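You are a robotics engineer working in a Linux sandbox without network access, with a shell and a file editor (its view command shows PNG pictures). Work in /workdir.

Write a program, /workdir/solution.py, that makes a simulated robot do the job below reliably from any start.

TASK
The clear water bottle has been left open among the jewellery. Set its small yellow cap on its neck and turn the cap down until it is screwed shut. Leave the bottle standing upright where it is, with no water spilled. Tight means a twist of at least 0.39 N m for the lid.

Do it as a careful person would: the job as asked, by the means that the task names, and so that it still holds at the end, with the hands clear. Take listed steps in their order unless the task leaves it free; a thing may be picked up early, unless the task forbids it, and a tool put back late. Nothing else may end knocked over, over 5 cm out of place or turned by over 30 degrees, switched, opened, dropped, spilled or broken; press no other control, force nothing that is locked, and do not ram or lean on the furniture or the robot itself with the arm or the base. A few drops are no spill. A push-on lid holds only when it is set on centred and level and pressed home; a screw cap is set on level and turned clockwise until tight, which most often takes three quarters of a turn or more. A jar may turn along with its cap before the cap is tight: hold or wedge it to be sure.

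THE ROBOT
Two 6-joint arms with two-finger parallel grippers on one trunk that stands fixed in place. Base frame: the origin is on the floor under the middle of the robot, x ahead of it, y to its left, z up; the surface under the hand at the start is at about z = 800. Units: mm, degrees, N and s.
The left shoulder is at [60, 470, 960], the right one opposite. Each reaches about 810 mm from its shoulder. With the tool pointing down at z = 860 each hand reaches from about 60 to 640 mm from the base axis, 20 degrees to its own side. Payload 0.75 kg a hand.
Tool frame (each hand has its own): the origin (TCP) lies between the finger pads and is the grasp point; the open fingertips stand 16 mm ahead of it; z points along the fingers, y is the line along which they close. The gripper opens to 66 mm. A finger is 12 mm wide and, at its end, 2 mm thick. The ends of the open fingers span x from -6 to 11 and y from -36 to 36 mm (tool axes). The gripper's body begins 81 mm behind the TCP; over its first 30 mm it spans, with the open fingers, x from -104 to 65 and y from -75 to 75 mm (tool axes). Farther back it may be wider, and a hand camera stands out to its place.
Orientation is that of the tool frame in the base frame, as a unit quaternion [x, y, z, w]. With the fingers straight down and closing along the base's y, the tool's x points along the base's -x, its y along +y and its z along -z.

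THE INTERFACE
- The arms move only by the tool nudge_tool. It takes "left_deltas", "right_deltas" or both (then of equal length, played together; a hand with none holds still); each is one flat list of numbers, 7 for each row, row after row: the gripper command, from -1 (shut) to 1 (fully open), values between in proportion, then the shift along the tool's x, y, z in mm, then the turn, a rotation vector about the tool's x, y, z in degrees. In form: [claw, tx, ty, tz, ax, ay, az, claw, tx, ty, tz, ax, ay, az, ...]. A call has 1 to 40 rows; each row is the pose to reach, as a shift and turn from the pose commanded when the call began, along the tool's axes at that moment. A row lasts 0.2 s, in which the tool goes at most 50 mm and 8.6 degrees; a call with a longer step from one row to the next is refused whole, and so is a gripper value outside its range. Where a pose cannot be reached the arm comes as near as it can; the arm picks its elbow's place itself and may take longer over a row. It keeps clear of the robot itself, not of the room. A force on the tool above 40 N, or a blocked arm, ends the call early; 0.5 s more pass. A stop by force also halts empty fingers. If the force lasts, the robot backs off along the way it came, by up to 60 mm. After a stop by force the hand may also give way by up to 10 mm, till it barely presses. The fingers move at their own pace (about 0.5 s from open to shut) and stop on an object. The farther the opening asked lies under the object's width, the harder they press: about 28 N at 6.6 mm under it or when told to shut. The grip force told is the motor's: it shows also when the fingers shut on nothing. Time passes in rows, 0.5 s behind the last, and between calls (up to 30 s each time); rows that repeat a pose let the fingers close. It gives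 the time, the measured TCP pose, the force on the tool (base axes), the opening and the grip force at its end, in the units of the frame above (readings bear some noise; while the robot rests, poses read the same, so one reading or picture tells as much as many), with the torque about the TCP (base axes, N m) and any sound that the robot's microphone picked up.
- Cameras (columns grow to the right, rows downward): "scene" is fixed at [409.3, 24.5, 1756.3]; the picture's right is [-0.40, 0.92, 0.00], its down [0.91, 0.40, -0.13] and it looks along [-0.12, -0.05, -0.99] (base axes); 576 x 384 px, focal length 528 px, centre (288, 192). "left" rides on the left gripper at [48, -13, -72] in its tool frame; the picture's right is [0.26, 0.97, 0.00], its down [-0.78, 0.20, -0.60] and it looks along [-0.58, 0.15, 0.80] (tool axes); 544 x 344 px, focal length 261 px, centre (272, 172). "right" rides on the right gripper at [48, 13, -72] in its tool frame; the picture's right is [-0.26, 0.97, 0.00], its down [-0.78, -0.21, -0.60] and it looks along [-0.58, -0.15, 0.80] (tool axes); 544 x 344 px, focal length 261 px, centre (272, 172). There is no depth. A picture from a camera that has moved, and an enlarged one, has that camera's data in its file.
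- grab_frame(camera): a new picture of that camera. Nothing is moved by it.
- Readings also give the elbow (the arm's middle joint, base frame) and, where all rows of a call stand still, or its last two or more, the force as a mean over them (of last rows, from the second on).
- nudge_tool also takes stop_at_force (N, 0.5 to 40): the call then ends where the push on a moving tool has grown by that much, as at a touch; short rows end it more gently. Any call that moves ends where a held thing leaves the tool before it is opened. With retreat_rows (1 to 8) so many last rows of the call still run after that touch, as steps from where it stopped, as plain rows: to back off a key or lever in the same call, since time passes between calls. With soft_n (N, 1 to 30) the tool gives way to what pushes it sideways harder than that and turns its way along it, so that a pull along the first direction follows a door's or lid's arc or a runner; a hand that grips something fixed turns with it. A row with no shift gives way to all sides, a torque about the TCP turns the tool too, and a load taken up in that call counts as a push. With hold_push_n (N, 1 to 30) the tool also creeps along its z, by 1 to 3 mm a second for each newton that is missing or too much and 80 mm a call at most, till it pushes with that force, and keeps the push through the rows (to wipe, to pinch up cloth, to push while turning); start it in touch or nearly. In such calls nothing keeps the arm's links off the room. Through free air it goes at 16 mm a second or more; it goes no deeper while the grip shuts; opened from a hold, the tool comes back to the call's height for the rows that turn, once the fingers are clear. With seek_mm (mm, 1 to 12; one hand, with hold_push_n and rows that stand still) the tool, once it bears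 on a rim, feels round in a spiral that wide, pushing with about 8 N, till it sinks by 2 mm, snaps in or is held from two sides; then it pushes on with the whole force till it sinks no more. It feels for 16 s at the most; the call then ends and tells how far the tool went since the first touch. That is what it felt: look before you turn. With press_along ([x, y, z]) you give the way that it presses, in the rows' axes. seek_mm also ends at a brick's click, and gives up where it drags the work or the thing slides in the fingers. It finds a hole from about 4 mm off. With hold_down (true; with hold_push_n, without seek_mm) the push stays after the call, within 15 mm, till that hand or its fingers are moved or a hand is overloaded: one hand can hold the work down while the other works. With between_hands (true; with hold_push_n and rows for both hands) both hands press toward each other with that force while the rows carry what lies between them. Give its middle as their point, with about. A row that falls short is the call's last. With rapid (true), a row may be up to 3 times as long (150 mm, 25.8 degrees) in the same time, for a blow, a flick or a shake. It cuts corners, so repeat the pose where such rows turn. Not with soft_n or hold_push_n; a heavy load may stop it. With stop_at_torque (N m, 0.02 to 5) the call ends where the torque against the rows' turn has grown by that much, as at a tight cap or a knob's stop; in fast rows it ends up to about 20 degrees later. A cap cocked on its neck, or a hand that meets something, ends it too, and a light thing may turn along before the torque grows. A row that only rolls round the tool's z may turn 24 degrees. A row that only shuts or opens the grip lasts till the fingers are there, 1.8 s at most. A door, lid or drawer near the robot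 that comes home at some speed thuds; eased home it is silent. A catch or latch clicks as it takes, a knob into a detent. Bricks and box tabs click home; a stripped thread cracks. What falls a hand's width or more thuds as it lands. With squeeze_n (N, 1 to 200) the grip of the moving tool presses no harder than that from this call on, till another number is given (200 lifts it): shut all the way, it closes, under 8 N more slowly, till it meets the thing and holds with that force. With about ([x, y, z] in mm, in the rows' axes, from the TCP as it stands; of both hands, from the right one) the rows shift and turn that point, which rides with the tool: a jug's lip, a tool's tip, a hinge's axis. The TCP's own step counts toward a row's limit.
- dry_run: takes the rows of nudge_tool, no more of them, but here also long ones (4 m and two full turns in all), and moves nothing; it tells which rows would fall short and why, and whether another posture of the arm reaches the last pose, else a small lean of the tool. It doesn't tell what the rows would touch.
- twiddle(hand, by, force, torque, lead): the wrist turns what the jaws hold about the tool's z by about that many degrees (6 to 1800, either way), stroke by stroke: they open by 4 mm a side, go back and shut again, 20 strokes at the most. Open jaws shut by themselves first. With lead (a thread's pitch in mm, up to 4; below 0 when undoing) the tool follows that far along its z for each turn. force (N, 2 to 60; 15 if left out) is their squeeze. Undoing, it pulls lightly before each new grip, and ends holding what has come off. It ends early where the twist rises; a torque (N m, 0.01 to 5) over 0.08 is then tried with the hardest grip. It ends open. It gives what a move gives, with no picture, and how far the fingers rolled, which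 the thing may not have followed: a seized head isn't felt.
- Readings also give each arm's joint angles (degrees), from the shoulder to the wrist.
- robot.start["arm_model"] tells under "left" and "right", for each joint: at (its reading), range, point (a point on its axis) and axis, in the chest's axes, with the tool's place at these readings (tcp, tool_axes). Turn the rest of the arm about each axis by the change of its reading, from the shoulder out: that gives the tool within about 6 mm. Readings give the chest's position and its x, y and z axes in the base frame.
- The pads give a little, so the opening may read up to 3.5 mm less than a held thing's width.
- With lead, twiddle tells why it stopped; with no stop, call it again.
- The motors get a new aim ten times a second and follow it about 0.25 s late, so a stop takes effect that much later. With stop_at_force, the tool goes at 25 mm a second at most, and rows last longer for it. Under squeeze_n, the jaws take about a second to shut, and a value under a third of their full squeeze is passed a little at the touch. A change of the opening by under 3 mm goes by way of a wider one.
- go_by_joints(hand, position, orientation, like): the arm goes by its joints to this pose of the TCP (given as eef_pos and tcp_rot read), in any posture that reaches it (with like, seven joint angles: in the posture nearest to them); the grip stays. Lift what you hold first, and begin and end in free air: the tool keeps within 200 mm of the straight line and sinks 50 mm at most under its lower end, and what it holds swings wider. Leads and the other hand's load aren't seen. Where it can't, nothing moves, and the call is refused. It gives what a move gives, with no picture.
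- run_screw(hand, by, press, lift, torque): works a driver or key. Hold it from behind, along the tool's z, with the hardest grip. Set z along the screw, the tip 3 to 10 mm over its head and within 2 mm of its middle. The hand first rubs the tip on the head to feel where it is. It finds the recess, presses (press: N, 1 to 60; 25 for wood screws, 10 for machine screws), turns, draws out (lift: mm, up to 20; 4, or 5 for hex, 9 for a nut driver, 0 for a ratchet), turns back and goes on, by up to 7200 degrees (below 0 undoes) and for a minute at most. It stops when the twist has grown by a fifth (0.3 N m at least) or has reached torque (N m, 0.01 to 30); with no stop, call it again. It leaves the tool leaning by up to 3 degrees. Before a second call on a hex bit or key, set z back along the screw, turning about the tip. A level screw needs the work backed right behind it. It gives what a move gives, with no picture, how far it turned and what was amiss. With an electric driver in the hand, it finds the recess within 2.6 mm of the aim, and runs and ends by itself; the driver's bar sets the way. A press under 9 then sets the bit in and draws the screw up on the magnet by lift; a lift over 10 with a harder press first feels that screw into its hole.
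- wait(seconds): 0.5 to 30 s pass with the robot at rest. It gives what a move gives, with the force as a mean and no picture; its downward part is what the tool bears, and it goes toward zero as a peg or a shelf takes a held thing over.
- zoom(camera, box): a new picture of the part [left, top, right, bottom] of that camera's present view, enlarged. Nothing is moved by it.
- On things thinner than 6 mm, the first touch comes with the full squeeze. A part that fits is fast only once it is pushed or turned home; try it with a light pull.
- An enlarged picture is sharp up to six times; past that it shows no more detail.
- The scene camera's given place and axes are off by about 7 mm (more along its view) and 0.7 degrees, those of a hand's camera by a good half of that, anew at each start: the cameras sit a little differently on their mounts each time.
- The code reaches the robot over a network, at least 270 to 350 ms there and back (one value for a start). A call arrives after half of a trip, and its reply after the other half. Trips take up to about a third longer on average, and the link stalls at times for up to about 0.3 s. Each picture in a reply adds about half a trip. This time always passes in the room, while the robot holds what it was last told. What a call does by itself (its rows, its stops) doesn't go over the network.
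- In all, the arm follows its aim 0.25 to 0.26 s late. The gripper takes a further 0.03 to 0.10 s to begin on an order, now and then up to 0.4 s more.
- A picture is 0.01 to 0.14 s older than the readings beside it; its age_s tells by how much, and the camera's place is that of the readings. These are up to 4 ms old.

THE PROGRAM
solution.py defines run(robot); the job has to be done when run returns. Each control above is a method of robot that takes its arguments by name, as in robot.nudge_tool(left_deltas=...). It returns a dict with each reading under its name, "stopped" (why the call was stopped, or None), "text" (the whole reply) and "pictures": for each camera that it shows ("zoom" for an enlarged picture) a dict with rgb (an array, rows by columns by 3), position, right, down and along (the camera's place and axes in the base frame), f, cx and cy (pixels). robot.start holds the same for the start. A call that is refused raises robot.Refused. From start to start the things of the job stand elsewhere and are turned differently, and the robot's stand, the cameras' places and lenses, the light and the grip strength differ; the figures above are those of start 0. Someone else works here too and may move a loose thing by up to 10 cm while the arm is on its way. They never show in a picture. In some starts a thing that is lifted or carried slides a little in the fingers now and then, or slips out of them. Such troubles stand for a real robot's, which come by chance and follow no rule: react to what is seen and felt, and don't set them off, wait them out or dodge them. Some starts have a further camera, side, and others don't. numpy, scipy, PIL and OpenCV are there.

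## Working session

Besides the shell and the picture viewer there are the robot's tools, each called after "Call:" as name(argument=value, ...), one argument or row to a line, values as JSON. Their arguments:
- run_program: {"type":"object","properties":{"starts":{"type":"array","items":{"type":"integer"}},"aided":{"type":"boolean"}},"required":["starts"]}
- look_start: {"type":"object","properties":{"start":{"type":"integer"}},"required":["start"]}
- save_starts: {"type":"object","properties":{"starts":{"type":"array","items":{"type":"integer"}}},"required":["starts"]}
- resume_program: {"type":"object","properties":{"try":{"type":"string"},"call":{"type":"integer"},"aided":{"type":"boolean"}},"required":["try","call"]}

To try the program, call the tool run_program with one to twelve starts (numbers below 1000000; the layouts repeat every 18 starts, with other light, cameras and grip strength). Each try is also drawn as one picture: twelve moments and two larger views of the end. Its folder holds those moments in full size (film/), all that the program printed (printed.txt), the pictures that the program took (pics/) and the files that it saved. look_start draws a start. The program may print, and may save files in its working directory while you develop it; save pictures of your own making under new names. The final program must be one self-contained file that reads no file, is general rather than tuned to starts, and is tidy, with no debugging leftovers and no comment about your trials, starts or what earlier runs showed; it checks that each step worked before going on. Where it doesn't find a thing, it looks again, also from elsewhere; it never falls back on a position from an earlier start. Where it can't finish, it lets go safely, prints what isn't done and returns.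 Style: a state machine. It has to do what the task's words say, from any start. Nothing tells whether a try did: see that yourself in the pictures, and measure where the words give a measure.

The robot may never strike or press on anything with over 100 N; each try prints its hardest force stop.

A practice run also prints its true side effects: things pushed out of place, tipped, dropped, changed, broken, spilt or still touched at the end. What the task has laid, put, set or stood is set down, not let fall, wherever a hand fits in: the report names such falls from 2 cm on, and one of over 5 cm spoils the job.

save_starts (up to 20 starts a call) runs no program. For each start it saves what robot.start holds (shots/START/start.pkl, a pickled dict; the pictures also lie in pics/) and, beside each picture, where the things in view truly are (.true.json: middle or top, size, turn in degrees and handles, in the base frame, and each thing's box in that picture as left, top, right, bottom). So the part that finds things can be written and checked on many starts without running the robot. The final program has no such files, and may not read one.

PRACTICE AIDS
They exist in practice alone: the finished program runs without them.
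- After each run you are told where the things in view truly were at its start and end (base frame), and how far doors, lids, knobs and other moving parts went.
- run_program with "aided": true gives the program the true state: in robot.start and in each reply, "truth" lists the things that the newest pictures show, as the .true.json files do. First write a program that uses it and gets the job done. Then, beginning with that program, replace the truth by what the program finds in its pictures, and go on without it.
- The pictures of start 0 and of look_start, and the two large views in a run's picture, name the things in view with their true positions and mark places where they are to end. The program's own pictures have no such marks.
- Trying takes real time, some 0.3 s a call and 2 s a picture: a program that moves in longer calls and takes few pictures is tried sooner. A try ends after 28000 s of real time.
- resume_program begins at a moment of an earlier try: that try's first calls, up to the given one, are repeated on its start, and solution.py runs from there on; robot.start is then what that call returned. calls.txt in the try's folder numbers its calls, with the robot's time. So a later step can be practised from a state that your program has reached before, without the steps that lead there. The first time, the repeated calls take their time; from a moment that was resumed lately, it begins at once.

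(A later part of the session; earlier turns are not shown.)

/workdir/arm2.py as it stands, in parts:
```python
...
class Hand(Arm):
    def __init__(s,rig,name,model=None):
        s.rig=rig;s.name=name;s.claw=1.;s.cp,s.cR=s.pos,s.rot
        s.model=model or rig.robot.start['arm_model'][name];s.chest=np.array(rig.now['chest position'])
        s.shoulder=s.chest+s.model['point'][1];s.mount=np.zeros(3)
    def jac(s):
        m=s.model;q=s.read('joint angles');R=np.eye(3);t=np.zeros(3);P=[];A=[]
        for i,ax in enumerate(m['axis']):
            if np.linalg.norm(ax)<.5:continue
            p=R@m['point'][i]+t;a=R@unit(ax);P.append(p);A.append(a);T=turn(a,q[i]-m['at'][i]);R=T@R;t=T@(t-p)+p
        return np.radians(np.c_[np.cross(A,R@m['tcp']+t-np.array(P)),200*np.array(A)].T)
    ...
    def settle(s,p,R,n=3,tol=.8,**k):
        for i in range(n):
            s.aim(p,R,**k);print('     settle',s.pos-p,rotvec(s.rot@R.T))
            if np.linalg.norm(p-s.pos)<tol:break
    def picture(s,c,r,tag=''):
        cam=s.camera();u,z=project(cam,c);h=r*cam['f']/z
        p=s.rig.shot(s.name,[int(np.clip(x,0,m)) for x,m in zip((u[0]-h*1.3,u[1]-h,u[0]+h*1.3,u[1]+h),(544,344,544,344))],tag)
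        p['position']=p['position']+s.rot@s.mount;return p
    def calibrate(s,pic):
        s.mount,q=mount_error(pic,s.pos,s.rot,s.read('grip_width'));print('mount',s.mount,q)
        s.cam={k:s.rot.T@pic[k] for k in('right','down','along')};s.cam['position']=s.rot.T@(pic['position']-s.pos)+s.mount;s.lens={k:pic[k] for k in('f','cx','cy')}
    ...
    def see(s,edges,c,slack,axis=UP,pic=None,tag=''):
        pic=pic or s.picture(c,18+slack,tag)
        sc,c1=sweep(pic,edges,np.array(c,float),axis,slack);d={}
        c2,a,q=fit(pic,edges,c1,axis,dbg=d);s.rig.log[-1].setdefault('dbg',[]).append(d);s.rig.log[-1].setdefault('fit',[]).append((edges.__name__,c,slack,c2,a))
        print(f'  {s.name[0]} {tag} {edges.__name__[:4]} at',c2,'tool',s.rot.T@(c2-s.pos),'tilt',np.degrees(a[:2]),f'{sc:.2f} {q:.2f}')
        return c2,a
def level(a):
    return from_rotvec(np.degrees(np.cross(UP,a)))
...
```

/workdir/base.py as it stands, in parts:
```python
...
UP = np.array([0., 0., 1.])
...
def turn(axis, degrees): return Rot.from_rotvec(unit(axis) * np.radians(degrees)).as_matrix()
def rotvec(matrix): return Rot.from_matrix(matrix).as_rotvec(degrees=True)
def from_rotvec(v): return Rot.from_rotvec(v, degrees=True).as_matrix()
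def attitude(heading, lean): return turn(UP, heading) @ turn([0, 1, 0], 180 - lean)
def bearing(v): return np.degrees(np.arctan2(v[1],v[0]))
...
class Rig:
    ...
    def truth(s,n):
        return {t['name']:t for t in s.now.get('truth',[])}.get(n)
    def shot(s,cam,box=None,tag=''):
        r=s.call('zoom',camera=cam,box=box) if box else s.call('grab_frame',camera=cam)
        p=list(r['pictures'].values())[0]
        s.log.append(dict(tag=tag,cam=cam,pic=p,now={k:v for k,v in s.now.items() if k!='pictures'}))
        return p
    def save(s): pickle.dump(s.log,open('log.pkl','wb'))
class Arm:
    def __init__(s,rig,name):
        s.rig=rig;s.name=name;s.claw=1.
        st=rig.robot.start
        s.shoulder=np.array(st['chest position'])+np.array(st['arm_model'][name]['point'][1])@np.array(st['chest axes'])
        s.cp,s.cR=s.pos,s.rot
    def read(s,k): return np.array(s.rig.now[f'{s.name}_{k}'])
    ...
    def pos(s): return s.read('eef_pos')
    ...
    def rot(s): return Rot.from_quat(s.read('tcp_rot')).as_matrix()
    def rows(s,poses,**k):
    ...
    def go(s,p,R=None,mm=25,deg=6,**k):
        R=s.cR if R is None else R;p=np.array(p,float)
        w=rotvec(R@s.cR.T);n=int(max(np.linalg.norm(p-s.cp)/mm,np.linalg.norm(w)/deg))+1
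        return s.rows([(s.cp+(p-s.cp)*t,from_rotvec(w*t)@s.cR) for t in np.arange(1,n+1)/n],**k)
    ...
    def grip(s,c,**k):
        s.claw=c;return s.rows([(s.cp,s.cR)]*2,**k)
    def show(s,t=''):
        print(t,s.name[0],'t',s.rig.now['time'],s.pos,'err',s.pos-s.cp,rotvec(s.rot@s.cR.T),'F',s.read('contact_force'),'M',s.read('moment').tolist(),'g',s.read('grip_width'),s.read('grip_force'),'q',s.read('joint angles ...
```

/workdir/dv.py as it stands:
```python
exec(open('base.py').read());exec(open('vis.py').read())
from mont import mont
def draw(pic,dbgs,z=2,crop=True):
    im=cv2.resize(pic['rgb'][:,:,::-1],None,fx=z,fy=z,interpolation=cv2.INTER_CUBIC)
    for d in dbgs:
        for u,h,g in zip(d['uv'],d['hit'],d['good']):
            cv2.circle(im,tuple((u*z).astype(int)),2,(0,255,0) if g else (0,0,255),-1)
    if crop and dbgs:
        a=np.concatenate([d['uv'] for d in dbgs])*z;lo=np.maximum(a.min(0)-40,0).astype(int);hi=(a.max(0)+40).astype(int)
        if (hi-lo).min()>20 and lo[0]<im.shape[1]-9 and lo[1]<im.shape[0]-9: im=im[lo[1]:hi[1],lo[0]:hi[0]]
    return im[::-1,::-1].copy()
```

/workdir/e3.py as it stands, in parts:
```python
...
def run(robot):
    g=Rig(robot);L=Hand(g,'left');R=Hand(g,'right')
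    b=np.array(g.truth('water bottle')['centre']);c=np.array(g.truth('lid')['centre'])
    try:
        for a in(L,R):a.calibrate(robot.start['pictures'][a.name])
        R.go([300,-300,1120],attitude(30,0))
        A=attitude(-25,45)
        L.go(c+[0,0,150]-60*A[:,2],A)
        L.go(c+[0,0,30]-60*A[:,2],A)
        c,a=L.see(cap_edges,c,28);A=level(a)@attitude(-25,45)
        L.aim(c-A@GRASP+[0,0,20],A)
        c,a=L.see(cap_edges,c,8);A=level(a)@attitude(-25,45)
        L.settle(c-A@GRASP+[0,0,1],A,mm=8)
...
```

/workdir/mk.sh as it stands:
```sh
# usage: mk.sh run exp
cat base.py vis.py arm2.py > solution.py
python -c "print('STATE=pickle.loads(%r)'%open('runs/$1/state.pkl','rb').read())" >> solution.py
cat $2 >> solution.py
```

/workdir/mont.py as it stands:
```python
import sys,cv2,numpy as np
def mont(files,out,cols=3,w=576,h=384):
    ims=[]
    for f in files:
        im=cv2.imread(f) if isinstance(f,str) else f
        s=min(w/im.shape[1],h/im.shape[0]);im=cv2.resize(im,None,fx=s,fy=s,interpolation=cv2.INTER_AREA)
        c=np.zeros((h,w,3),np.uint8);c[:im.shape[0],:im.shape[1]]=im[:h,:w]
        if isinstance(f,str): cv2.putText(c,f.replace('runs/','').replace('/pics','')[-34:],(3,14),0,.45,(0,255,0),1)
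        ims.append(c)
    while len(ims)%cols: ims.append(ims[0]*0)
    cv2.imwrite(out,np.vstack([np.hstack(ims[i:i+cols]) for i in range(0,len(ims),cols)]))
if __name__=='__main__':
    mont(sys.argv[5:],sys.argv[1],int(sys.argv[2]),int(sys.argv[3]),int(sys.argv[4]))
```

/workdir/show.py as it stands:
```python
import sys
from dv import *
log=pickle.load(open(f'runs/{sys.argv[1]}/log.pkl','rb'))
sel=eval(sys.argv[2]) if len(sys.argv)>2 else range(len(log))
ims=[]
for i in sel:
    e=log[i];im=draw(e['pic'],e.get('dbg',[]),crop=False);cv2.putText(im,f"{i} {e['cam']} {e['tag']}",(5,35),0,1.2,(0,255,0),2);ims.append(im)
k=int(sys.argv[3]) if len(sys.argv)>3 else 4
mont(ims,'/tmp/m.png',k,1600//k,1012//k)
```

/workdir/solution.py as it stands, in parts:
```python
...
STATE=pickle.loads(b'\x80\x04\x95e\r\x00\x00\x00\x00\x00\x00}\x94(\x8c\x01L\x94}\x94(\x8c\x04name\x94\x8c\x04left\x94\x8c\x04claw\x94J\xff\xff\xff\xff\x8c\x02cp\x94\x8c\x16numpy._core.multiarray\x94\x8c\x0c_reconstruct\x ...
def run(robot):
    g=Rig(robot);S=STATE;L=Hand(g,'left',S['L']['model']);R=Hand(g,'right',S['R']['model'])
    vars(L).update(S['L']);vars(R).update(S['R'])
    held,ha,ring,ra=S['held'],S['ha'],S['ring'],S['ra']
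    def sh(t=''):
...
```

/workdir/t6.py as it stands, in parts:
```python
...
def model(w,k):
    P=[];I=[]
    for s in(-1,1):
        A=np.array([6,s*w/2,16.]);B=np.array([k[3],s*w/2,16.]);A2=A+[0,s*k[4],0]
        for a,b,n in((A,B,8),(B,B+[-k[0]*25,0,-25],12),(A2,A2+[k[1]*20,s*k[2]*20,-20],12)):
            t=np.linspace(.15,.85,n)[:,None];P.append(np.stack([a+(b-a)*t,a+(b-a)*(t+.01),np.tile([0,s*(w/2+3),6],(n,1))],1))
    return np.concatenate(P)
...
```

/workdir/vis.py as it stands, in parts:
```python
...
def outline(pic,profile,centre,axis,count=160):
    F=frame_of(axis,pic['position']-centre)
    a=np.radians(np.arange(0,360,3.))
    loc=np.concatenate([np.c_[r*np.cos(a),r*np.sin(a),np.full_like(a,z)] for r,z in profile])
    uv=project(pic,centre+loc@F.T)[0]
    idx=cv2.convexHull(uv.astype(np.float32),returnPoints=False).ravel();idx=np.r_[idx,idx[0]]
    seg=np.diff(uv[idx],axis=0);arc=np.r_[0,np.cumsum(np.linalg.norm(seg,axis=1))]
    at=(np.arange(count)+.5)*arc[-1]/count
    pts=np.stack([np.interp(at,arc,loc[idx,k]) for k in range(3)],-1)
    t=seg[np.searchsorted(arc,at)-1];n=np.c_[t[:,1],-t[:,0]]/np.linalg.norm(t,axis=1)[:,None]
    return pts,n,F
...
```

Call:
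resume_program(
  try="008_start0",
  call=37,
  aided=true,
)

```text
start 0: the program ran to its end; ended at 72 s after 18 calls; force stops 0; side effects: water bottle is still touched; water bottle/cap is still touched; picture: runs/010_start0/film.png
truly, at the start (base frame, mm): water bottle middle [478.0, 25.0, 907.0], turned 34.0 degrees; lid middle [370.0, -30.0, 806.0], turned -90.0 degrees; rose gold butterfly bracelet middle [599.0, -132.0, 854.0], turned -88.0 degrees; rose gold butterfly bracelet chain middle [596.0, -93.0, 844.0]; rose gold marquise ring middle [529.0, -310.0, 820.0], turned -88.0 degrees
truly, at the end (base frame, mm): water bottle middle [479.0, 25.0, 907.0], turned 34.0 degrees; lid middle [479.0, 23.0, 1014.0], turned -71.0 degrees; rose gold butterfly bracelet chain middle [596.0, -93.0, 844.0]; rose gold butterfly bracelet middle [599.0, -132.0, 854.0], turned -88.0 degrees; silver butterfly bracelet chain middle [634.0, -94.0, 846.0]; silver butterfly bracelet middle [636.0, -131.0, 854.0], turned -88.0 degrees; bracelet display block middle [618.0, -132.0, 827.0], turned -90.0 degrees; knot ring tray middle [594.0, -242.0, 811.0], turned -91.0 degrees; green ring dish middle [550.0, 340.0, 809.0], turned -90.0 degrees; brown watch middle [808.0, -76.0, 837.0], turned -90.0 degrees; rose gold marquise ring middle [529.0, -310.0, 820.0], turned -88.0 degrees; pearl sprig ring middle [552.0, -309.0, 820.0], turned -88.0 degrees; shell ring tray middle [564.0, -309.0, 811.0], turned -88.0 degrees; grey watch tray middle [813.0, -76.0, 818.0], turned -90.0 degrees; cleaning basket middle [730.0, 285.0, 824.0], turned -90.0 degrees; white ring dish middle [810.0, 160.0, 809.0], turned -90.0 degrees
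-1.  20. ]
 [ 0.  -1.4 23. ] err [ -0.3  -2.6 -18.4] F [-2.3  3.4 -7.9] M [-0.17, -0.25, -0.15] [([478, 25, 907], 34.0, 1), ([478, 24, 1022], -71.0, 2)] 
  l  cap_ at [ 486.4   33.4 1016.5] tool [ 3.4  0.7 12.7] tilt [ 1.4 -3.2] 0.81 0.78
  l  ring at [486.6  34.7 992.9] tool [19.9  0.5 29.7] tilt [ 1.7 -2.1] 0.88 0.90
   OFFSET [-0.9 -0.4 23.6]
 [ 0.8 -0.3 22.1] err [-1.7 -0.5  2.5] F [-7.9 11.4 -1.5] M [-0.08, 0.13, -0.01] [([478, 25, 907], 34.0, 0), ([479, 25, 1020], -71.0, 2)] 
  l  cap_ at [ 488.    34.5 1014.4] tool [ 3.3  0.9 13.6] tilt [ 0.9 -3.2] 0.80 0.81
  l  ring at [486.6  34.9 993.7] tool [18.8 -0.3 27.4] tilt [ 1.  -2.1] 0.87 0.91
   OFFSET [ 1.1  0.3 20.7]
 [ 0.6 -1.8 19.8] err [  1.1  -1.5 -16. ] F [ 13.  -19.7   4.4] M [0.16, 0.25, 0.21] [([478, 25, 907], 34.0, 0), ([478, 24, 1020], -71.0, 3)] 
  l  cap_ at [ 487.    32.7 1014.2] tool [ 2.9  0.5 12.9] tilt [ 0.6 -3.8] 0.82 0.77
  l  ring at [486.7  34.7 993.5] tool [17.9  0.9 27.3] tilt [ 1.1 -1.6] 0.89 0.88
   OFFSET [-0.1 -1.4 20.8]
 [-0.3 -1.8 20.1] err [  0.2  -3.5 -17.1] F [ 11.3 -18.5   1.2] M [-0.01, -0.14, -0.07] [([478, 25, 907], 34.0, 0), ([478, 24, 1019], -71.0, 2)] 
 [ 0.2 -1.5 20.2] err [  1.3  -1.9 -13.6] F [ 14.2 -20.2   4.5] M [0.2, 0.26, 0.18] [([478, 25, 907], 34.0, 0), ([478, 24, 1019], -71.0, 2)] 
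  l  cap_ at [ 486.9   33.7 1013.1] tool [ 3.4  1.  13.3] tilt [ 0.7 -2.8] 0.80 0.78
  l  ring at [486.9  35.  993.4] tool [17.4  1.1 27.2] tilt [ 1.3 -1.8] 0.89 0.90
   OFFSET [-0.4 -0.7 19.7]
 [ 0.  -0.5 16.6] err [-1.1 -0.7  8.2] F [ 1.  -3.9  7.3] M [0.05, 0.26, 0.15] [([479, 25, 907], 34.0, 0), ([478, 25, 1016], -71.0, 3)] 
  l  cap_ at [ 486.7   33.9 1010.2] tool [ 3.4  0.4 13.1] tilt [ 0.6 -3.1] 0.79 0.81
  l  ring at [486.8  35.2 994.2] tool [14.7  0.5 24.4] tilt [ 1.4 -1.5] 0.87 0.87
   OFFSET [-0.4 -0.9 15.9]
 [ 1.1 -1.6 15.2] err [-1.3 -1.5 11.5] F [ 0.5 -1.8  8.2] M [-0.2, 0.44, -0.16] [([479, 25, 907], 34.0, 0), ([479, 24, 1015], -71.0, 2)] 
  l  cap_ at [ 488.    33.8 1009.6] tool [ 3.3  0.6 13.1] tilt [ 0.3 -2.8] 0.79 0.80
  l  ring at [487.9  33.7 994.6] tool [13.9 -0.4 23.7] tilt [ 1.8 -1.8] 0.89 0.88
   OFFSET [-0.4  0.6 15. ]
 [ 0.3 -0.3 14.7] err [-1.2  0.4 10. ] F [-11.4  17.6  -0.8] M [-0.59, -0.04, -0.58] [([479, 24, 907], 34.0, 0), ([479, 24, 1015], -71.0, 2)] 
  l  cap_ at [ 487.7   33.  1007.9] tool [ 4.4  0.  13.7] tilt [ 1.2 -1.9] 0.80 0.81
  l  ring at [487.7  33.3 994.2] tool [14.1 -0.5 23.5] tilt [ 1.8 -2.6] 0.85 0.89
   OFFSET [-0.4  0.3 13.7]
```

```bash
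cd /workdir; r=$(ls runs | tail -1); head -c -2000 runs/$r/printed.txt | grep -v ' at '; tail -1 runs/$r/calls.txt; python show.py $r '[-4,-3,-2,-1]'
```

```text
   OFFSET [ 4.7  1.6 26.3]
 [ 0.8 -1.4 19.3] err [  1.5  -1.4 -16.8] F [ 13.6 -20.3   3.9] M [0.17, 0.26, 0.17] [([479, 25, 907], 34.0, 1), ([478, 24, 1019], -71.0, 3)] 
   OFFSET [-0.6 -1.  20. ]
 [ 0.  -1.4 23. ] err [ -0.3  -2.6 -18.4] F [-2.3  3.4 -7.9] M [-0.17, -0.25, -0.15] [([478, 25, 907], 34.0, 1), ([478, 24, 1022], -71.0, 2)] 
   OFFSET [-0.9 -0.4 23.6]
 [ 0.8 -0.3 22.1] err [-1.7 -0.5  2.5] F [-7.9 11.4 -1.5] M [-0.08, 0.13, -0.01] [([478, 25, 907], 34.0, 0), ([479, 25, 1020], -71.0, 2)] 
55 71.2 s zoom
```

View /tmp/m.png

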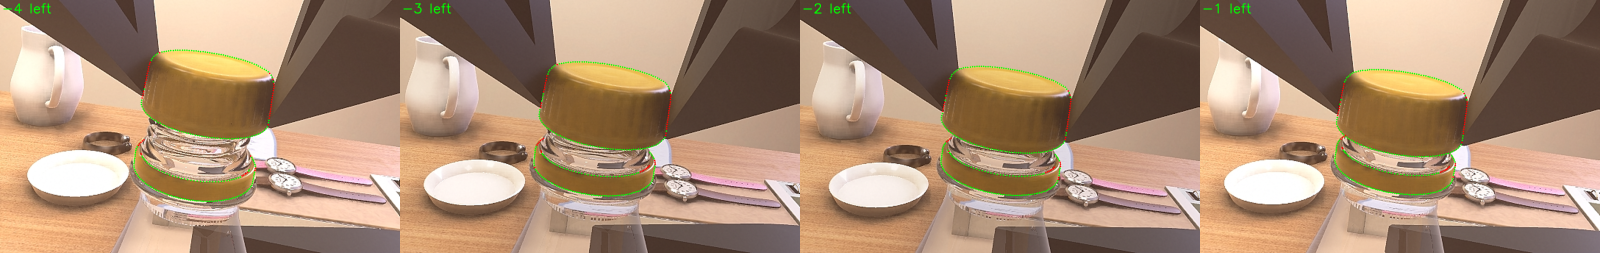

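```bash
cd /workdir; sed -i "s/;print('     settle',s.pos-p,rotvec(s.rot@R.T))//; s/^        print(f'  {s.name\[0\]} {tag}/        if q<.6 or tag:print(f'  {s.name[0]} {tag}/" arm2.py; cat > e5.py <<'E'
def run(robot):
    g=Rig(robot);S=STATE;L=Hand(g,'left',S['L']['model']);R=Hand(g,'right',S['R']['model'])
    vars(L).update(S['L']);vars(R).update(S['R'])
    held,ha,ring,ra=S['held'],S['ha'],S['ring'],S['ra']
    def sh(t=''):
        print(t,'err',L.pos-L.cp,rotvec(L.rot@L.cR.T)[2].round(1),'F',L.read('contact_force').round().astype(int),'Mz %.2f Mt %.2f RM %.2f'%(L.read('moment')[2],L.read('moment')@L.rot[:,2],R.read('moment')[2]),[(*np.array(t['centre'],int).tolist(),t['yaw'],t['tilt']) for t in (g.truth('water bottle'),g.truth('lid')) if t],[l for l in g.now['text'].split('\n') if 'sound' in l or 'heard' in l] or '')
    def look():
        nonlocal ring,ra
        pic=L.picture(ring+7*UP,32)
        ring,ra=L.see(ring_edges,ring,10,pic=pic);c,a=L.see(cap_edges,ring+12*ra,4,ra,pic=pic)
        o=level(ra).T@(c-ring);print('   OFFSET',o,'ring',ring,np.degrees(ra[:2]),np.degrees(a[:2]),'held',L.rot.T@(c-L.pos));return c
    h0=bearing(L.cR[:,2])
    try:
        for k in range(6):
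            for i in range(4):
                pv=L.cp+L.cR@held
                L.rows([(pv+turn(ra,-d)@(L.cp-pv),turn(ra,-d)@L.cR) for d in(5,10,15,20)]);sh()
            c=look()
            L.go(L.cp+[0,0,max(0,L.pos[2]-L.cp[2]+2)])
            L.grip(.7);sh('open');c=look()
            pv=L.cp+L.cR@held;back=h0-bearing(L.cR[:,2])
            L.rows([(pv+turn(UP,d)@(L.cp-pv)+[0,0,20],turn(UP,d)@L.cR) for d in np.linspace(0,back,13)])
            c=look();A=level(ra)@attitude(h0,45);G=np.array([4.5,0,13.5])
            L.settle(c-A@G,A,mm=5);c=look();L.grip(-1);sh('shut');held=L.rot.T@(c-L.pos)
            L.go(np.r_[L.cp[:2],L.pos[2]-10])
        pickle.dump(dict(L={k:v for k,v in vars(L).items() if k!='rig'},R={k:v for k,v in vars(R).items() if k!='rig'},held=held,ha=ha,ring=ring,ra=ra),open('state.pkl','wb'))
    finally: g.save()
E
bash mk.sh 010_start0 e5.py
```

```text
(no output)
```

Call:
resume_program(
  try="010_start0",
  call=55,
  aided=true,
)

```text
start 0: the program ran to its end; ended at 217 s after 96 calls; force stops 0; side effects: water bottle is still touched; water bottle/cap is still touched; picture: runs/011_start0/film.png
truly, at the start (base frame, mm): water bottle middle [478.0, 25.0, 907.0], turned 34.0 degrees; lid middle [370.0, -30.0, 806.0], turned -90.0 degrees; rose gold butterfly bracelet middle [599.0, -132.0, 854.0], turned -88.0 degrees; rose gold butterfly bracelet chain middle [596.0, -93.0, 844.0]; rose gold marquise ring middle [529.0, -310.0, 820.0], turned -88.0 degrees
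truly, at the end (base frame, mm): water bottle middle [481.0, 25.0, 908.0], turned -30.0 degrees; lid middle [485.0, 27.0, 1011.0], turned -45.0 degrees; rose gold butterfly bracelet chain middle [596.0, -93.0, 844.0]; rose gold butterfly bracelet middle [599.0, -132.0, 854.0], turned -88.0 degrees; silver butterfly bracelet chain middle [634.0, -94.0, 846.0]; silver butterfly bracelet middle [636.0, -131.0, 854.0], turned -88.0 degrees; bracelet display block middle [618.0, -132.0, 827.0], turned -90.0 degrees; knot ring tray middle [594.0, -242.0, 811.0], turned -91.0 degrees; green ring dish middle [550.0, 340.0, 809.0], turned -90.0 degrees; brown watch middle [808.0, -76.0, 837.0], turned -90.0 degrees; rose gold marquise ring middle [529.0, -310.0, 820.0], turned -88.0 degrees; pearl sprig ring middle [552.0, -309.0, 820.0], turned -88.0 degrees; grey watch tray middle [813.0, -76.0, 818.0], turned -90.0 degrees; shell ring tray middle [564.0, -309.0, 811.0], turned -88.0 degrees; cleaning basket middle [730.0, 285.0, 824.0], turned -90.0 degrees; white ring dish middle [810.0, 160.0, 809.0], turned -90.0 degrees
 -0.71 RM -0.09 [(476, 27, 907, 31.0, 1), (475, 28, 1010, 21.0, 1)] 
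 err [ 1.  -3.3  7.2] 0.7 F [  7 -13   9] Mz 0.41 Mt -0.14 RM -0.28 [(476, 27, 907, 29.0, 1), (474, 27, 1010, 15.0, 1)] 
 err [-0.9 -4.3  5.2] 0.6 F [  7 -11   9] Mz 0.50 Mt -0.24 RM -0.36 [(477, 26, 907, 29.0, 1), (477, 25, 1011, 14.0, 1)] 
STOP stopped in row 4 (left hand): the held thing left the tool; the commanded pose is now the measured one
 err [0. 0. 0.] 0.0 F [0 1 1] Mz -0.01 Mt -0.08 RM 0.10 [(481, 22, 908, 30.0, 4), (485, 17, 1011, 15.0, 4)] 
 err [-3.1 -0.9  5.4] 0.0 F [-15  10  -4] Mz 0.12 Mt 0.09 RM -0.03 [(481, 22, 908, 30.0, 4), (485, 17, 1011, 16.0, 4)] 
  l  cap_ at [ 488.9   17.5 1003. ] tool [-8.3  3.8 35.6] tilt [ 6.1 -5.1] 0.61 0.57
   OFFSET [ 0.9 -2.3  9.6] ring [487.   20.5 993.7] [ 6.2 -4.2] [ 6.1 -5.1] held [-8.3  3.8 35.6]
open err [-3.1 -1.4  1.6] -0.3 F [ 2 -3  2] Mz -0.04 Mt 0.03 RM -0.04 [(480, 22, 908, 30.0, 4), (485, 17, 1011, 16.0, 4)] 
   OFFSET [ 0.5 -1.4 10.3] ring [486.4  20.9 993.4] [ 6.4 -4.3] [ 5.5 -3.3] held [-4.9  3.5 36.4]
   OFFSET [ 0.8  0.2 10. ] ring [491.8  28.3 994.9] [ 3.7 -4.6] [ 3.4 -3.5] held [ 14.6 -10.6  46.6]
   OFFSET [-1.5  0.2 11.6] ring [493.4  26.7 993.6] [ 5.7 -4.1] [ 3.3 -3.7] held [ 7.6 -2.3 14.4]
shut err [-1.4 -5.  -2.5] 0.2 F [ 13 -22   8] Mz 0.41 Mt -0.18 RM -0.22 [(480, 21, 908, 31.0, 3), (484, 20, 1011, 16.0, 3)] 
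 err [-0.9 -6.2  7.4] 1.1 F [  9 -16  10] Mz 0.86 Mt -0.40 RM -0.66 [(479, 22, 907, 23.0, 2), (483, 20, 1011, 7.0, 2)] 
 err [-1.  -6.3  5.7] 0.8 F [ 10 -13   8] Mz 0.55 Mt -0.23 RM -0.47 [(482, 25, 907, 4.0, 3), (486, 23, 1011, -12.0, 3)] 
 err [-7.5 -7.9  7.4] 0.1 F [-17   7  -1] Mz 0.59 Mt -0.18 RM -0.38 [(481, 26, 907, -15.0, 2), (484, 25, 1011, -31.0, 2)] 
 err [-7.7 -8.7 10.3] 0.5 F [-20   8   0] Mz 0.90 Mt -0.36 RM -0.66 [(482, 26, 908, -30.0, 2), (486, 24, 1011, -46.0, 3)] 
   OFFSET [-0.4 -0.1 10.5] ring [488.9  27.  995.7] [ 6.1 -3. ] [ 5.  -1.8] held [ 9.6  1.4 11.6]
open err [-7.6 -7.8 -1.9] -0.1 F [ 2 -1  0] Mz 0.05 Mt 0.03 RM -0.04 [(482, 26, 908, -31.0, 2), (486, 25, 1011, -46.0, 2)] 
   OFFSET [-0.7  1.2 11.3] ring [488.9  26.4 994.6] [ 7.  -2.8] [ 5.3 -1.3] held [ 9.6  1.4 12.1]
   OFFSET [ 0.4  0.6 10. ] ring [492.3  33.5 994.7] [ 2.9 -3. ] [ 2.9 -1.4] held [24.7  4.1 35.7]
   OFFSET [ 0.2  0.5 10.6] ring [493.6  33.6 994.7] [ 4.7 -1.9] [ 2.9 -1.3] held [ 4.3 -1.7 13.5]
shut err [5.2 2.4 9.2] 1.8 F [-4 13  1] Mz -0.09 Mt -0.43 RM 0.08 [(481, 25, 908, -30.0, 2), (485, 27, 1011, -45.0, 2)]
```

```bash
cd /workdir; r=$(ls runs | tail -1); head -c -2000 runs/$r/printed.txt ; tail -1 runs/$r/calls.txt; python show.py $r '[0,1,3,4,8,12,16,20]'
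```

```text
 err [ 0.2 -2.3  6.7] 0.8 F [  6 -11  10] Mz 0.16 Mt -0.13 RM -0.07 [(480, 24, 907, 34.0, 1), (480, 22, 1014, -90.0, 1)] 
 err [-2.  -5.4  4.8] 0.4 F [  7 -11   9] Mz 0.09 Mt -0.18 RM -0.02 [(481, 24, 907, 34.0, 1), (480, 22, 1013, -109.0, 1)] 
 err [-7.8 -6.1  6.7] 0.1 F [-16   7  -1] Mz 0.15 Mt -0.17 RM -0.07 [(480, 25, 907, 34.0, 1), (478, 24, 1013, -128.0, 1)] 
 err [-8.3 -6.3  8.7] 0.2 F [-19   9   0] Mz 0.20 Mt -0.22 RM 0.03 [(480, 25, 907, 34.0, 1), (478, 24, 1013, -147.0, 1)] 
   OFFSET [-0.5  0.4 12.6] ring [481.   26.9 995.6] [ 3.1 -1.7] [ 2.2 -2.5] held [ 3.8  0.9 12.2]
open err [-8.7 -5.  -1.9] -0.4 F [ 0 -1  1] Mz 0.07 Mt 0.03 RM 0.00 [(479, 25, 907, 35.0, 1), (478, 25, 1012, -148.0, 1)] 
   OFFSET [-0.2 -0.4 12.5] ring [480.6  28.  995. ] [ 3.3 -2. ] [ 2.4 -1.1] held [ 3.4  1.4 13.6]
   OFFSET [-0.2  0.5 12.8] ring [484.9  34.3 993.7] [ 0.5 -3.2] [ 0.5 -2.3] held [22.   0.5 28.4]
   OFFSET [-0.5  0.3 13. ] ring [486.7  35.1 993.9] [ 0.4 -1.7] [-0.1 -1.3] held [ 4.1  1.5 15.6]
shut err [ 0.7 -2.   9.2] 1.0 F [  7 -11  12] Mz 0.21 Mt -0.44 RM -0.17 [(479, 25, 907, 35.0, 1), (477, 25, 1013, -148.0, 1)] 
 err [ 1.5 -3.3  8.2] 1.0 F [ 10 -13  10] Mz 0.20 Mt -0.25 RM -0.10 [(479, 25, 907, 35.0, 1), (477, 25, 1012, -168.0, 1)] 
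 err [-0.6 -5.   5.7] 0.8 F [ 10 -12  10] Mz 0.08 Mt -0.25 RM 0.00 [(479, 26, 907, 35.0, 1), (477, 25, 1012, 173.0, 2)] 
 err [-7.9 -5.5  6.9] 0.3 F [-13   6   0] Mz 0.12 Mt -0.23 RM 0.13 [(477, 28, 907, 35.0, 2), (473, 29, 1012, 154.0, 3)] 
 err [-8.6 -7.6  9.4] 0.3 F [-18   7   0] Mz 0.26 Mt -0.35 RM -0.01 [(477, 27, 907, 35.0, 2), (473, 28, 1012, 134.0, 3)] 
   OFFSET [-0.6  0.5 12.1] ring [476.8  30.4 994.5] [ 2.4 -1.6] [ 0.2 -1. ] held [ 5.   1.3 14.5]
open err [-8.6 -6.6 -1.9] -0.4 F [-7  5 -3] Mz 0.11 Mt 0.05 RM 0.06 [(478, 27, 907, 35.0, 2), (475, 27, 1012, 134.0, 2)] 
   OFFSET [-0.1 -0.9 11.9] ring [478.   30.1 994.5] [ 2.6 -2. ] [0.9 1.3] held [ 2.9  2.9 16.9]
   OFFSET [ 0.1  0.5 11.5] ring [482.1  36.2 994.5] [-0.8 -2.6] [-0.6 -1.3] held [21.6 -2.5 31.6]
   OFFSET [-0.5  0.3 12.2] ring [484.9  36.9 994.5] [-0.1 -1.5] [-1.1 -0.9] held [ 6.1  0.6 18.3]
shut err [0.3 1.2 6.5] 0.8 F [-5  8  2] Mz 0.26 Mt -0.22 RM -0.05 [(478, 27, 907, 35.0, 2), (475, 27, 1012, 134.0, 2)] 
 err [ 3.1 -1.   7.4] 0.8 F [ 10 -13   9] Mz 0.19 Mt -0.16 RM -0.04 [(479, 26, 907, 35.0, 1), (477, 25, 1011, 114.0, 1)] 
 err [ 0.9 -3.8  5. ] 0.5 F [  8 -11   9] Mz 0.07 Mt -0.07 RM 0.05 [(479, 26, 907, 35.0, 1), (477, 26, 1011, 95.0, 1)] 
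 err [-6.  -5.3  6.6] -0.3 F [-9  3  2] Mz 0.08 Mt -0.03 RM 0.03 [(477, 27, 907, 35.0, 2), (474, 28, 1011, 75.0, 2)] 
 err [-7.1 -6.6  9.5] -0.3 F [-15   6   2] Mz 0.16 Mt -0.00 RM -0.02 [(478, 27, 907, 35.0, 2), (474, 28, 1011, 55.0, 2)] 
   OFFSET [-0.1 -0.4 11.1] ring [476.8  29.6 994.5] [ 2.7 -1.6] [0.4 0.8] held [ 7.1  1.1 18.6]
open err [-7.2 -5.2 -2.3] -0.9 F [-1 -1  0] Mz 0.08 Mt 0.07 RM 0.07 [(477, 27, 907, 35.0, 1), (475, 28, 1011, 54.0, 1)] 
   OFFSET [-0.1 -0.7 10.8] ring [477.7  30.4 994.2] [ 3.4 -1.9] [1.4 0.1] held [ 6.3  2.3 19.6]
   OFFSET [ 0.   0.4 10.8] ring [482.5  37.3 994.1] [-0.1 -2.5] [ 0.2 -1.1] held [23.4  0.3 34.8]
   OFFSET [-0.9  0.2 11.4] ring [485.1  37.7 994. ] [ 0.7 -1.5] [-0.  -0.7] held [ 4.8  1.3 17.1]
shut err [ 0.2 -4.  14.4] 1.2 F [  8 -14  14] Mz 0.23 Mt -0.65 RM -0.16 [(477, 27, 907, 35.0, 1), (475, 27, 1011, 54.0, 1)] 
 err [ 0.4 -4.4  7.9] 1.5 F [  9 -16  10] Mz 0.56 Mt -0.51 RM -0.40 [(477, 28, 907, 35.0, 1), (474, 28, 1011, 34.0, 1)] 
 err [-1.7 -7.3  5.3] 0.9 F [  9 -15   9] Mz 0.70 Mt -0.47 RM -0.55 [(476, 27, 907, 31.0, 1), (474, 28, 1010, 21.0, 1)] 
 err [-7.2 -7.4  6.3] 0.7 F [-13   4  -1] Mz 0.68 Mt -0.37 RM -0.54 [(476, 28, 907, 31.0, 1), (473, 29, 1011, 21.0, 1)] 
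 err [-7.5 -7.   9.2] 0.5 F [-16   4   2] Mz 0.66 Mt -0.33 RM -0.59 [(476, 28, 907, 31.0, 1), (474, 29, 1010, 21.0, 1)] 
   OFFSET [-0.7  0.5 10.9] ring [476.7  30.4 994.3] [ 3.5 -1.6] [ 2.4 -0.5] held [ 1.2  0.9 19.8]
open err [-6.9 -6.5 -1.2] -0.0 F [-6  4 -2] Mz 0.15 Mt -0.03 RM -0.01 [(476, 27, 907, 31.0, 1), (475, 28, 1010, 21.0, 1)] 
   OFFSET [-0.  -0.8 10.6] ring [477.1  30.6 994.1] [ 3.5 -1.6] [1.9 0.9] held [ 0.7  1.3 22. ]
   OFFSET [0.5 0.4 9.9] ring [481.7  37.6 994.7] [-0.4 -2.3] [ 0.8 -0.9] held [20.4 -6.2 33.9]
   OFFSET [-1.1  0.2 11.3] ring [485.1  37.4 993.7] [ 1.8 -1.2] [-0.1 -0.9] held [ 6.   0.2 17.5]
shut err [ 2.6 -1.4 19.5] 1.8 F [  5 -11  16] Mz 0.34 Mt -0.71 RM -0.09 [(476, 27, 907, 31.0, 1), (475, 28, 1010, 21.0, 1)] 
 err [ 1.  -3.3  7.2] 0.7 F [  7 -13   9] Mz 0.41 Mt -0.14 RM -0.28 [(476, 27, 907, 29.0, 1), (474, 27, 1010, 15.0, 1)] 
 err [-0.9 -4.3  5.2] 0.6 F [  7 -11   9] Mz 0.50 Mt -0.24 RM -0.36 [(477, 26, 907, 29.0, 1), (477, 25, 1011, 14.0, 1)] 
STOP stopped in row 4 (left hand): the held thing left the tool; the commanded pose is now the measured one
 err [0. 0. 0.] 0.0 F [0 1 1] Mz -0.01 Mt -0.08 RM 0.10 [(481, 22, 908, 30.0, 4),151 216.8 s nudge_tool
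```

View /tmp/m.png

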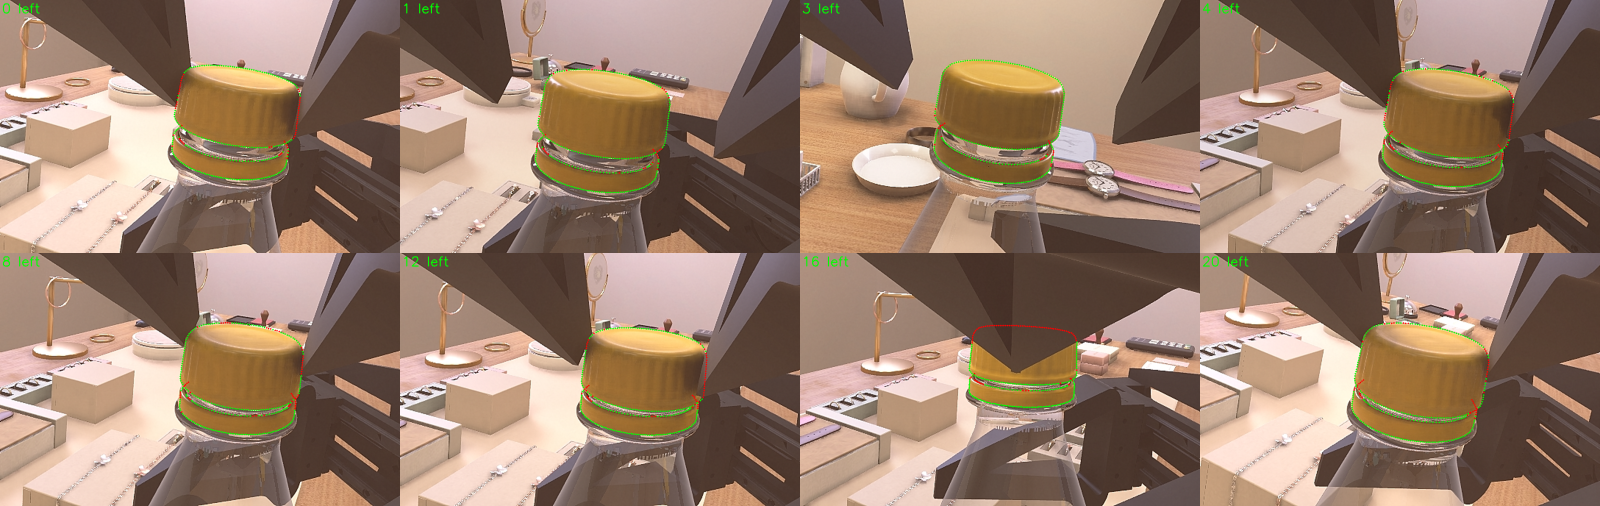

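```bash
cd /workdir; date; cat > main.py <<'E'
"""Screw the yellow cap onto the open water bottle, which stays where it stands.

The arm nearer to the bottle (the capper) takes the cap with its hand leaning, sets it on the
neck and turns it in strokes about the bottle's axis.  The other arm (the holder) holds the
bottle by its shoulder.  The arms' readings are off by more than the cap's play, so each hand
is steered by what its own camera sees.  Units: mm, degrees, N, N m.
"""
from collections import Counter, namedtuple

import cv2
import numpy as np
from scipy.ndimage import map_coordinates
from scipy.optimize import least_squares
from scipy.spatial.transform import Rotation

UP = np.array([0.0, 0.0, 1.0])

# The things.  A profile lists (radius, height over the middle).
TABLE = 800.0
WORK_AREA = np.array([(200.0, -520.0), (800.0, 520.0)])
CAP_PROFILE = np.array([(15.5, -6.5), (16.0, -5.9), (16.0, -5.2), (15.5, 3.9), (15.05, 5.2),
                        (14.35, 6.05), (13.1, 6.5)])
RING_PROFILE = np.array([(15.35, -2.0), (15.35, 1.3), (14.8, 2.0)])  # yellow band on the neck
RING_BORE = 14.25
FLANGE_RADIUS = 16.4
CAP_Z = TABLE + 6.5
RING_Z = TABLE + 199.5
BOTTLE_HEIGHTS = TABLE + np.array([135.0, 190.0, 235.0, 300.0])
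BOTTLE_RADII = np.array([32.0, 17.0, 17.0, -60.0])

# Heights of the cap's middle over the ring's.
ON_RIM = 20.5
ON_THREAD = 16.0
SCREWED_HOME = 11.6

# The hands.  Points are in the tool's frame.
WRIST_TO_TCP = 200.0
FULL_REACH = 604.0          # from the shoulder to the wrist
EASY_REACH = 588.0
LEAN = 45.0
TRAVEL_Z = 1085.0
PICK_POINT = np.array([4.8, 0.0, 11.2])
TURN_POINT = np.array([5.5, 0.0, 9.8])
HOLD_BELOW_RING = 35.0
HANDS_APART = 80.0          # least angle between the two hands round the bottle
HAND_BOXES = [((-8, 12), 40, (-20, 16)), ((-20, 30), 62, (-81, -20)), ((-35, 65), 75, (-115, -72)),
              ((-135, -35), 28, (-135, -78)), ((-45, 45), 45, (-240, -115))]
# How far a joint's aim has to lead before friction lets the joint follow, either way.
LEAD_UP = np.array([0.15, 0.4, 0.35, 0.3, 0.2, 0.25])
LEAD_DOWN = np.array([-0.15, -1.3, -0.35, -0.3, -0.35, -0.25])

TIGHT = 0.39
TWIST_AIM = 0.56
TWIST_RISING = 0.28


# ---------------------------------------------------------------- geometry

def norm(v):
    return float(np.linalg.norm(v))


def unit(v):
    return np.asarray(v, float) / norm(v)


def rotation(vector):
    return Rotation.from_rotvec(vector, degrees=True).as_matrix()


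def rotation_vector(matrix):
    return Rotation.from_matrix(matrix).as_rotvec(degrees=True)


def angle_between(a, b):
    return float(np.degrees(np.arctan2(norm(np.cross(a, b)), a @ b)))


def aligning(a, b):
    """The least rotation that takes direction a to direction b."""
    axis = np.cross(a, b)
    return rotation(axis / (norm(axis) + 1e-12) * angle_between(a, b))


def bearing(v):
    return float(np.degrees(np.arctan2(v[1], v[0])))


def ahead(heading):
    return rotation(UP * heading)[:, 0]


def attitude(heading, lean):
    """Tool axes with the fingers leaning from straight down toward a heading, closing level."""
    return rotation(UP * heading) @ rotation([0, 180 - lean, 0])


def at_height(point, z):
    return np.array([point[0], point[1], z])


def frame_about(axis, toward):
    x = unit(toward - axis * (toward @ axis))
    return np.c_[x, np.cross(axis, x), axis]


def circle(radius, z, degrees):
    a = np.radians(degrees)
    return np.c_[radius * np.cos(a), radius * np.sin(a), np.full(len(a), z)]


def lattice(*ticks):
    return np.stack(np.meshgrid(*ticks), -1).reshape(-1, len(ticks))


def normals_of(tangents):
    return np.c_[tangents[:, 1], -tangents[:, 0]] / np.linalg.norm(tangents, axis=1)[:, None]


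def bottle_clearance(position, axes, bottle):
    """The level gap between a hand at this pose and the bottle."""
    hull = np.concatenate([lattice(np.linspace(*x, 5), np.linspace(-y, y, 7), np.linspace(*z, 4))
                           for x, y, z in HAND_BOXES]) @ axes.T + position
    radii = np.interp(hull[:, 2], BOTTLE_HEIGHTS, BOTTLE_RADII)
    return float(np.min(np.linalg.norm(hull[:, :2] - bottle[:2], axis=1) - radii))


# ---------------------------------------------------------------- seeing

Sighting = namedtuple("Sighting", "centre axis contrast fit")


class View:
    """A picture with its camera."""

    def __init__(self, picture, shift=0.0):
        self.rgb = np.asarray(picture["rgb"], np.float32)
        self.position = np.asarray(picture["position"], float) + shift
        self.axes = np.c_[picture["right"], picture["down"], picture["along"]]
        self.f = float(picture["f"])
        self.middle = np.array([picture["cx"], picture["cy"]], float)
        self.size = np.array(self.rgb.shape[1::-1])

    def project(self, points):
        local = (points - self.position) @ self.axes
        return self.middle + self.f * local[..., :2] / np.maximum(local[..., 2:], 1.0)

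    def ray(self, pixel):
        return unit(self.axes @ np.r_[(pixel - self.middle) / self.f, 1.0])

    def scale(self, point):
        """Pixels to the millimetre at a point."""
        return self.f / max((point - self.position) @ self.axes[:, 2], 10.0)

    def yellowness(self, blur):
        rgb = cv2.GaussianBlur(self.rgb, (0, 0), max(blur, 0.6))
        return 3 * (rgb[..., 1] - rgb[..., 2]) / (rgb.sum(-1) + 30)

    def brightness(self, blur):
        return np.log(cv2.GaussianBlur(self.rgb.mean(-1), (0, 0), max(blur, 0.6)) + 5)


def sample(image, pixels):
    return map_coordinates(image, [pixels[..., 1] - 0.5, pixels[..., 0] - 0.5], order=1, cval=np.nan)


def step_between(image, inside, outside):
    return np.nan_to_num(sample(image, inside) - sample(image, outside))


def silhouette(view, profile, centre, frame, count=160):
    """Points (in the given frame) on a turned body's outline, and its normals in the picture."""
    surface = np.concatenate([circle(r, z, np.arange(0, 360, 3)) for r, z in profile])
    pixels = view.project(centre + surface @ frame.T)
    hull = cv2.convexHull(pixels.astype(np.float32), returnPoints=False).ravel()
    hull = np.r_[hull, hull[0]]
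    sides = np.diff(pixels[hull], axis=0)
    length = np.r_[0, np.cumsum(np.linalg.norm(sides, axis=1))]
    marks = (np.arange(count) + 0.5) * length[-1] / count
    points = np.stack([np.interp(marks, length, column) for column in surface[hull].T], -1)
    return points, normals_of(sides[np.searchsorted(length, marks) - 1])


def cap_outline(view, centre, axis):
    frame = frame_about(axis, view.position - centre)
    points, normals = silhouette(view, CAP_PROFILE, centre, frame)
    return points @ frame.T, normals


def ring_outline(view, centre, axis):
    """The edges of as much of the ring as the neck and its flange leave in sight."""
    frame = frame_about(axis, view.position - centre)
    points, normals = silhouette(view, RING_PROFILE, centre, frame)
    steepness = unit(view.position - centre) @ axis
    from_above = steepness > 0.9
    visible = from_above | (points[:, 0] > -4)
    radius, z = (RING_BORE, RING_PROFILE[-1, 1]) if steepness > 0 else (FLANGE_RADIUS, RING_PROFILE[0, 1])
    inner = circle(radius, z, np.linspace(-1, 1, 81) * 178 if from_above else np.linspace(-70, 70, 51))
    pixels = view.project(centre + inner @ frame.T)
    inward = normals_of(np.gradient(pixels, axis=0))
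    inward *= np.sign(np.sum(inward * (view.project(centre + 2 * z * axis) - pixels)))
    return np.r_[points[visible], inner] @ frame.T, np.r_[normals[visible], inward]


def match_outline(view, outline, guess, axis, slack):
    """Slide an outline round a guess; give its best yellow contrast and where that is."""
    scale, distance = view.scale(guess), norm(guess - view.position)
    yellow = view.yellowness(0.5 * scale)
    frame = frame_about(unit(guess - view.position), view.axes[:, 0])
    ticks = np.arange(-slack, slack + 0.1, 1.1)
    shifts = lattice(ticks, ticks) @ frame[:, :2].T
    best = (-np.inf, guess)
    for depth in np.linspace(-slack, slack, 2 * round(slack / distance / 0.05) + 3)[1:-1] * 1.2:
        centre = guess + depth * frame[:, 2]
        points, normals = (a[::3] for a in outline(view, centre, axis))
        pixels = view.project(centre + shifts[:, None] + points)
        steps = step_between(yellow, pixels - 0.8 * scale * normals, pixels + max(1.6 * scale, 1.8) * normals)
        scores = np.tanh(steps / 0.15).mean(1)
        if scores.max() > best[0]:
            best = (float(scores.max()), centre + shifts[scores.argmax()])
    return best


def fit_outline(view, outline, centre, axis):
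    """Draw an outline onto the picture's edges; give centre, axis and the share that fits."""
    scale, expected_axis = view.scale(centre), axis
    yellow, bright = view.yellowness(0.12 * scale), view.brightness(0.12 * scale)
    for span in (2.5, 2.0, 1.5, 1.2, 1.0, 0.8, 0.8):
        points, normals = outline(view, centre, axis)
        offsets = np.linspace(-1, 1, 61) * max(span * scale, 2.5)
        probes = view.project(centre + points)[:, None] + normals[:, None] * offsets[:, None]
        half = max(1.0, 0.2 * scale) * normals[:, None]
        steps = step_between(yellow, probes - half, probes + half)
        if outline is cap_outline and span < 1.3:
            # Glare whitens the cap's top, whose edge then shows in brightness alone.
            dimming = step_between(bright, probes - half, probes + half)
            steps += dimming * ((points @ axis > 5) & (dimming.max(1) > 0.08))[:, None]
        strength = steps.max(1)
        weights = np.clip(strength / (np.percentile(strength, 60) + 1e-6), 0, 1) * (strength > 0.03)
        edges = probes[np.arange(len(points)), steps.argmax(1)]
        tilts = frame_about(axis, view.axes @ [1.0, 0.3, 0.2])[:, :2]

        def misses(change):
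            moved = centre + change[:3] + points @ rotation(tilts @ change[3:]).T
            return np.sum((view.project(moved) - edges) * normals, 1) / scale

        def residuals(change):
            miss, soft = misses(change), 0.15 * span
            tilt = np.degrees(rotation(tilts @ change[3:]) @ axis - expected_axis)
            return np.r_[weights * np.sign(miss) * soft * np.sqrt(np.log1p((miss / soft) ** 2)),
                         0.02 * tilt, 0.002 * change[:3]]

        change = least_squares(residuals, np.zeros(5), method="lm", max_nfev=120).x
        fitting = (np.abs(misses(change)) < max(0.35, 1.2 / scale)) & (weights > 0.3)
        centre, axis = centre + change[:3], rotation(tilts @ change[3:]) @ axis
    return centre, axis, float(fitting.mean())


def find(view, outline, guess, slack, axis=UP):
    """The cap or the ring within slack of a guess, or None."""
    if view is None:
        return None
    contrast, centre = match_outline(view, outline, guess, axis, slack)
    if contrast < 0.22:
        return None
    centre, axis, fit = fit_outline(view, outline, centre, axis)
    return Sighting(centre, axis, contrast, fit) if fit > 0.45 and contrast + fit > 0.85 else None


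def likely_places(view, outline, z, count=4):
    """The places at height z in the work area that look most like an outline in a wide view."""
    yellow = view.yellowness(0.8)
    spots = cv2.GaussianBlur(cv2.morphologyEx(yellow, cv2.MORPH_TOPHAT, np.ones(
        (7, 7) if outline is ring_outline else (41, 41), np.uint8)) * np.clip(yellow, 0, None), (0, 0), 1.5)
    matches = []
    for _ in range(150):
        pixel = cv2.minMaxLoc(spots)[3]
        ray = view.ray(np.array(pixel) + 0.5)
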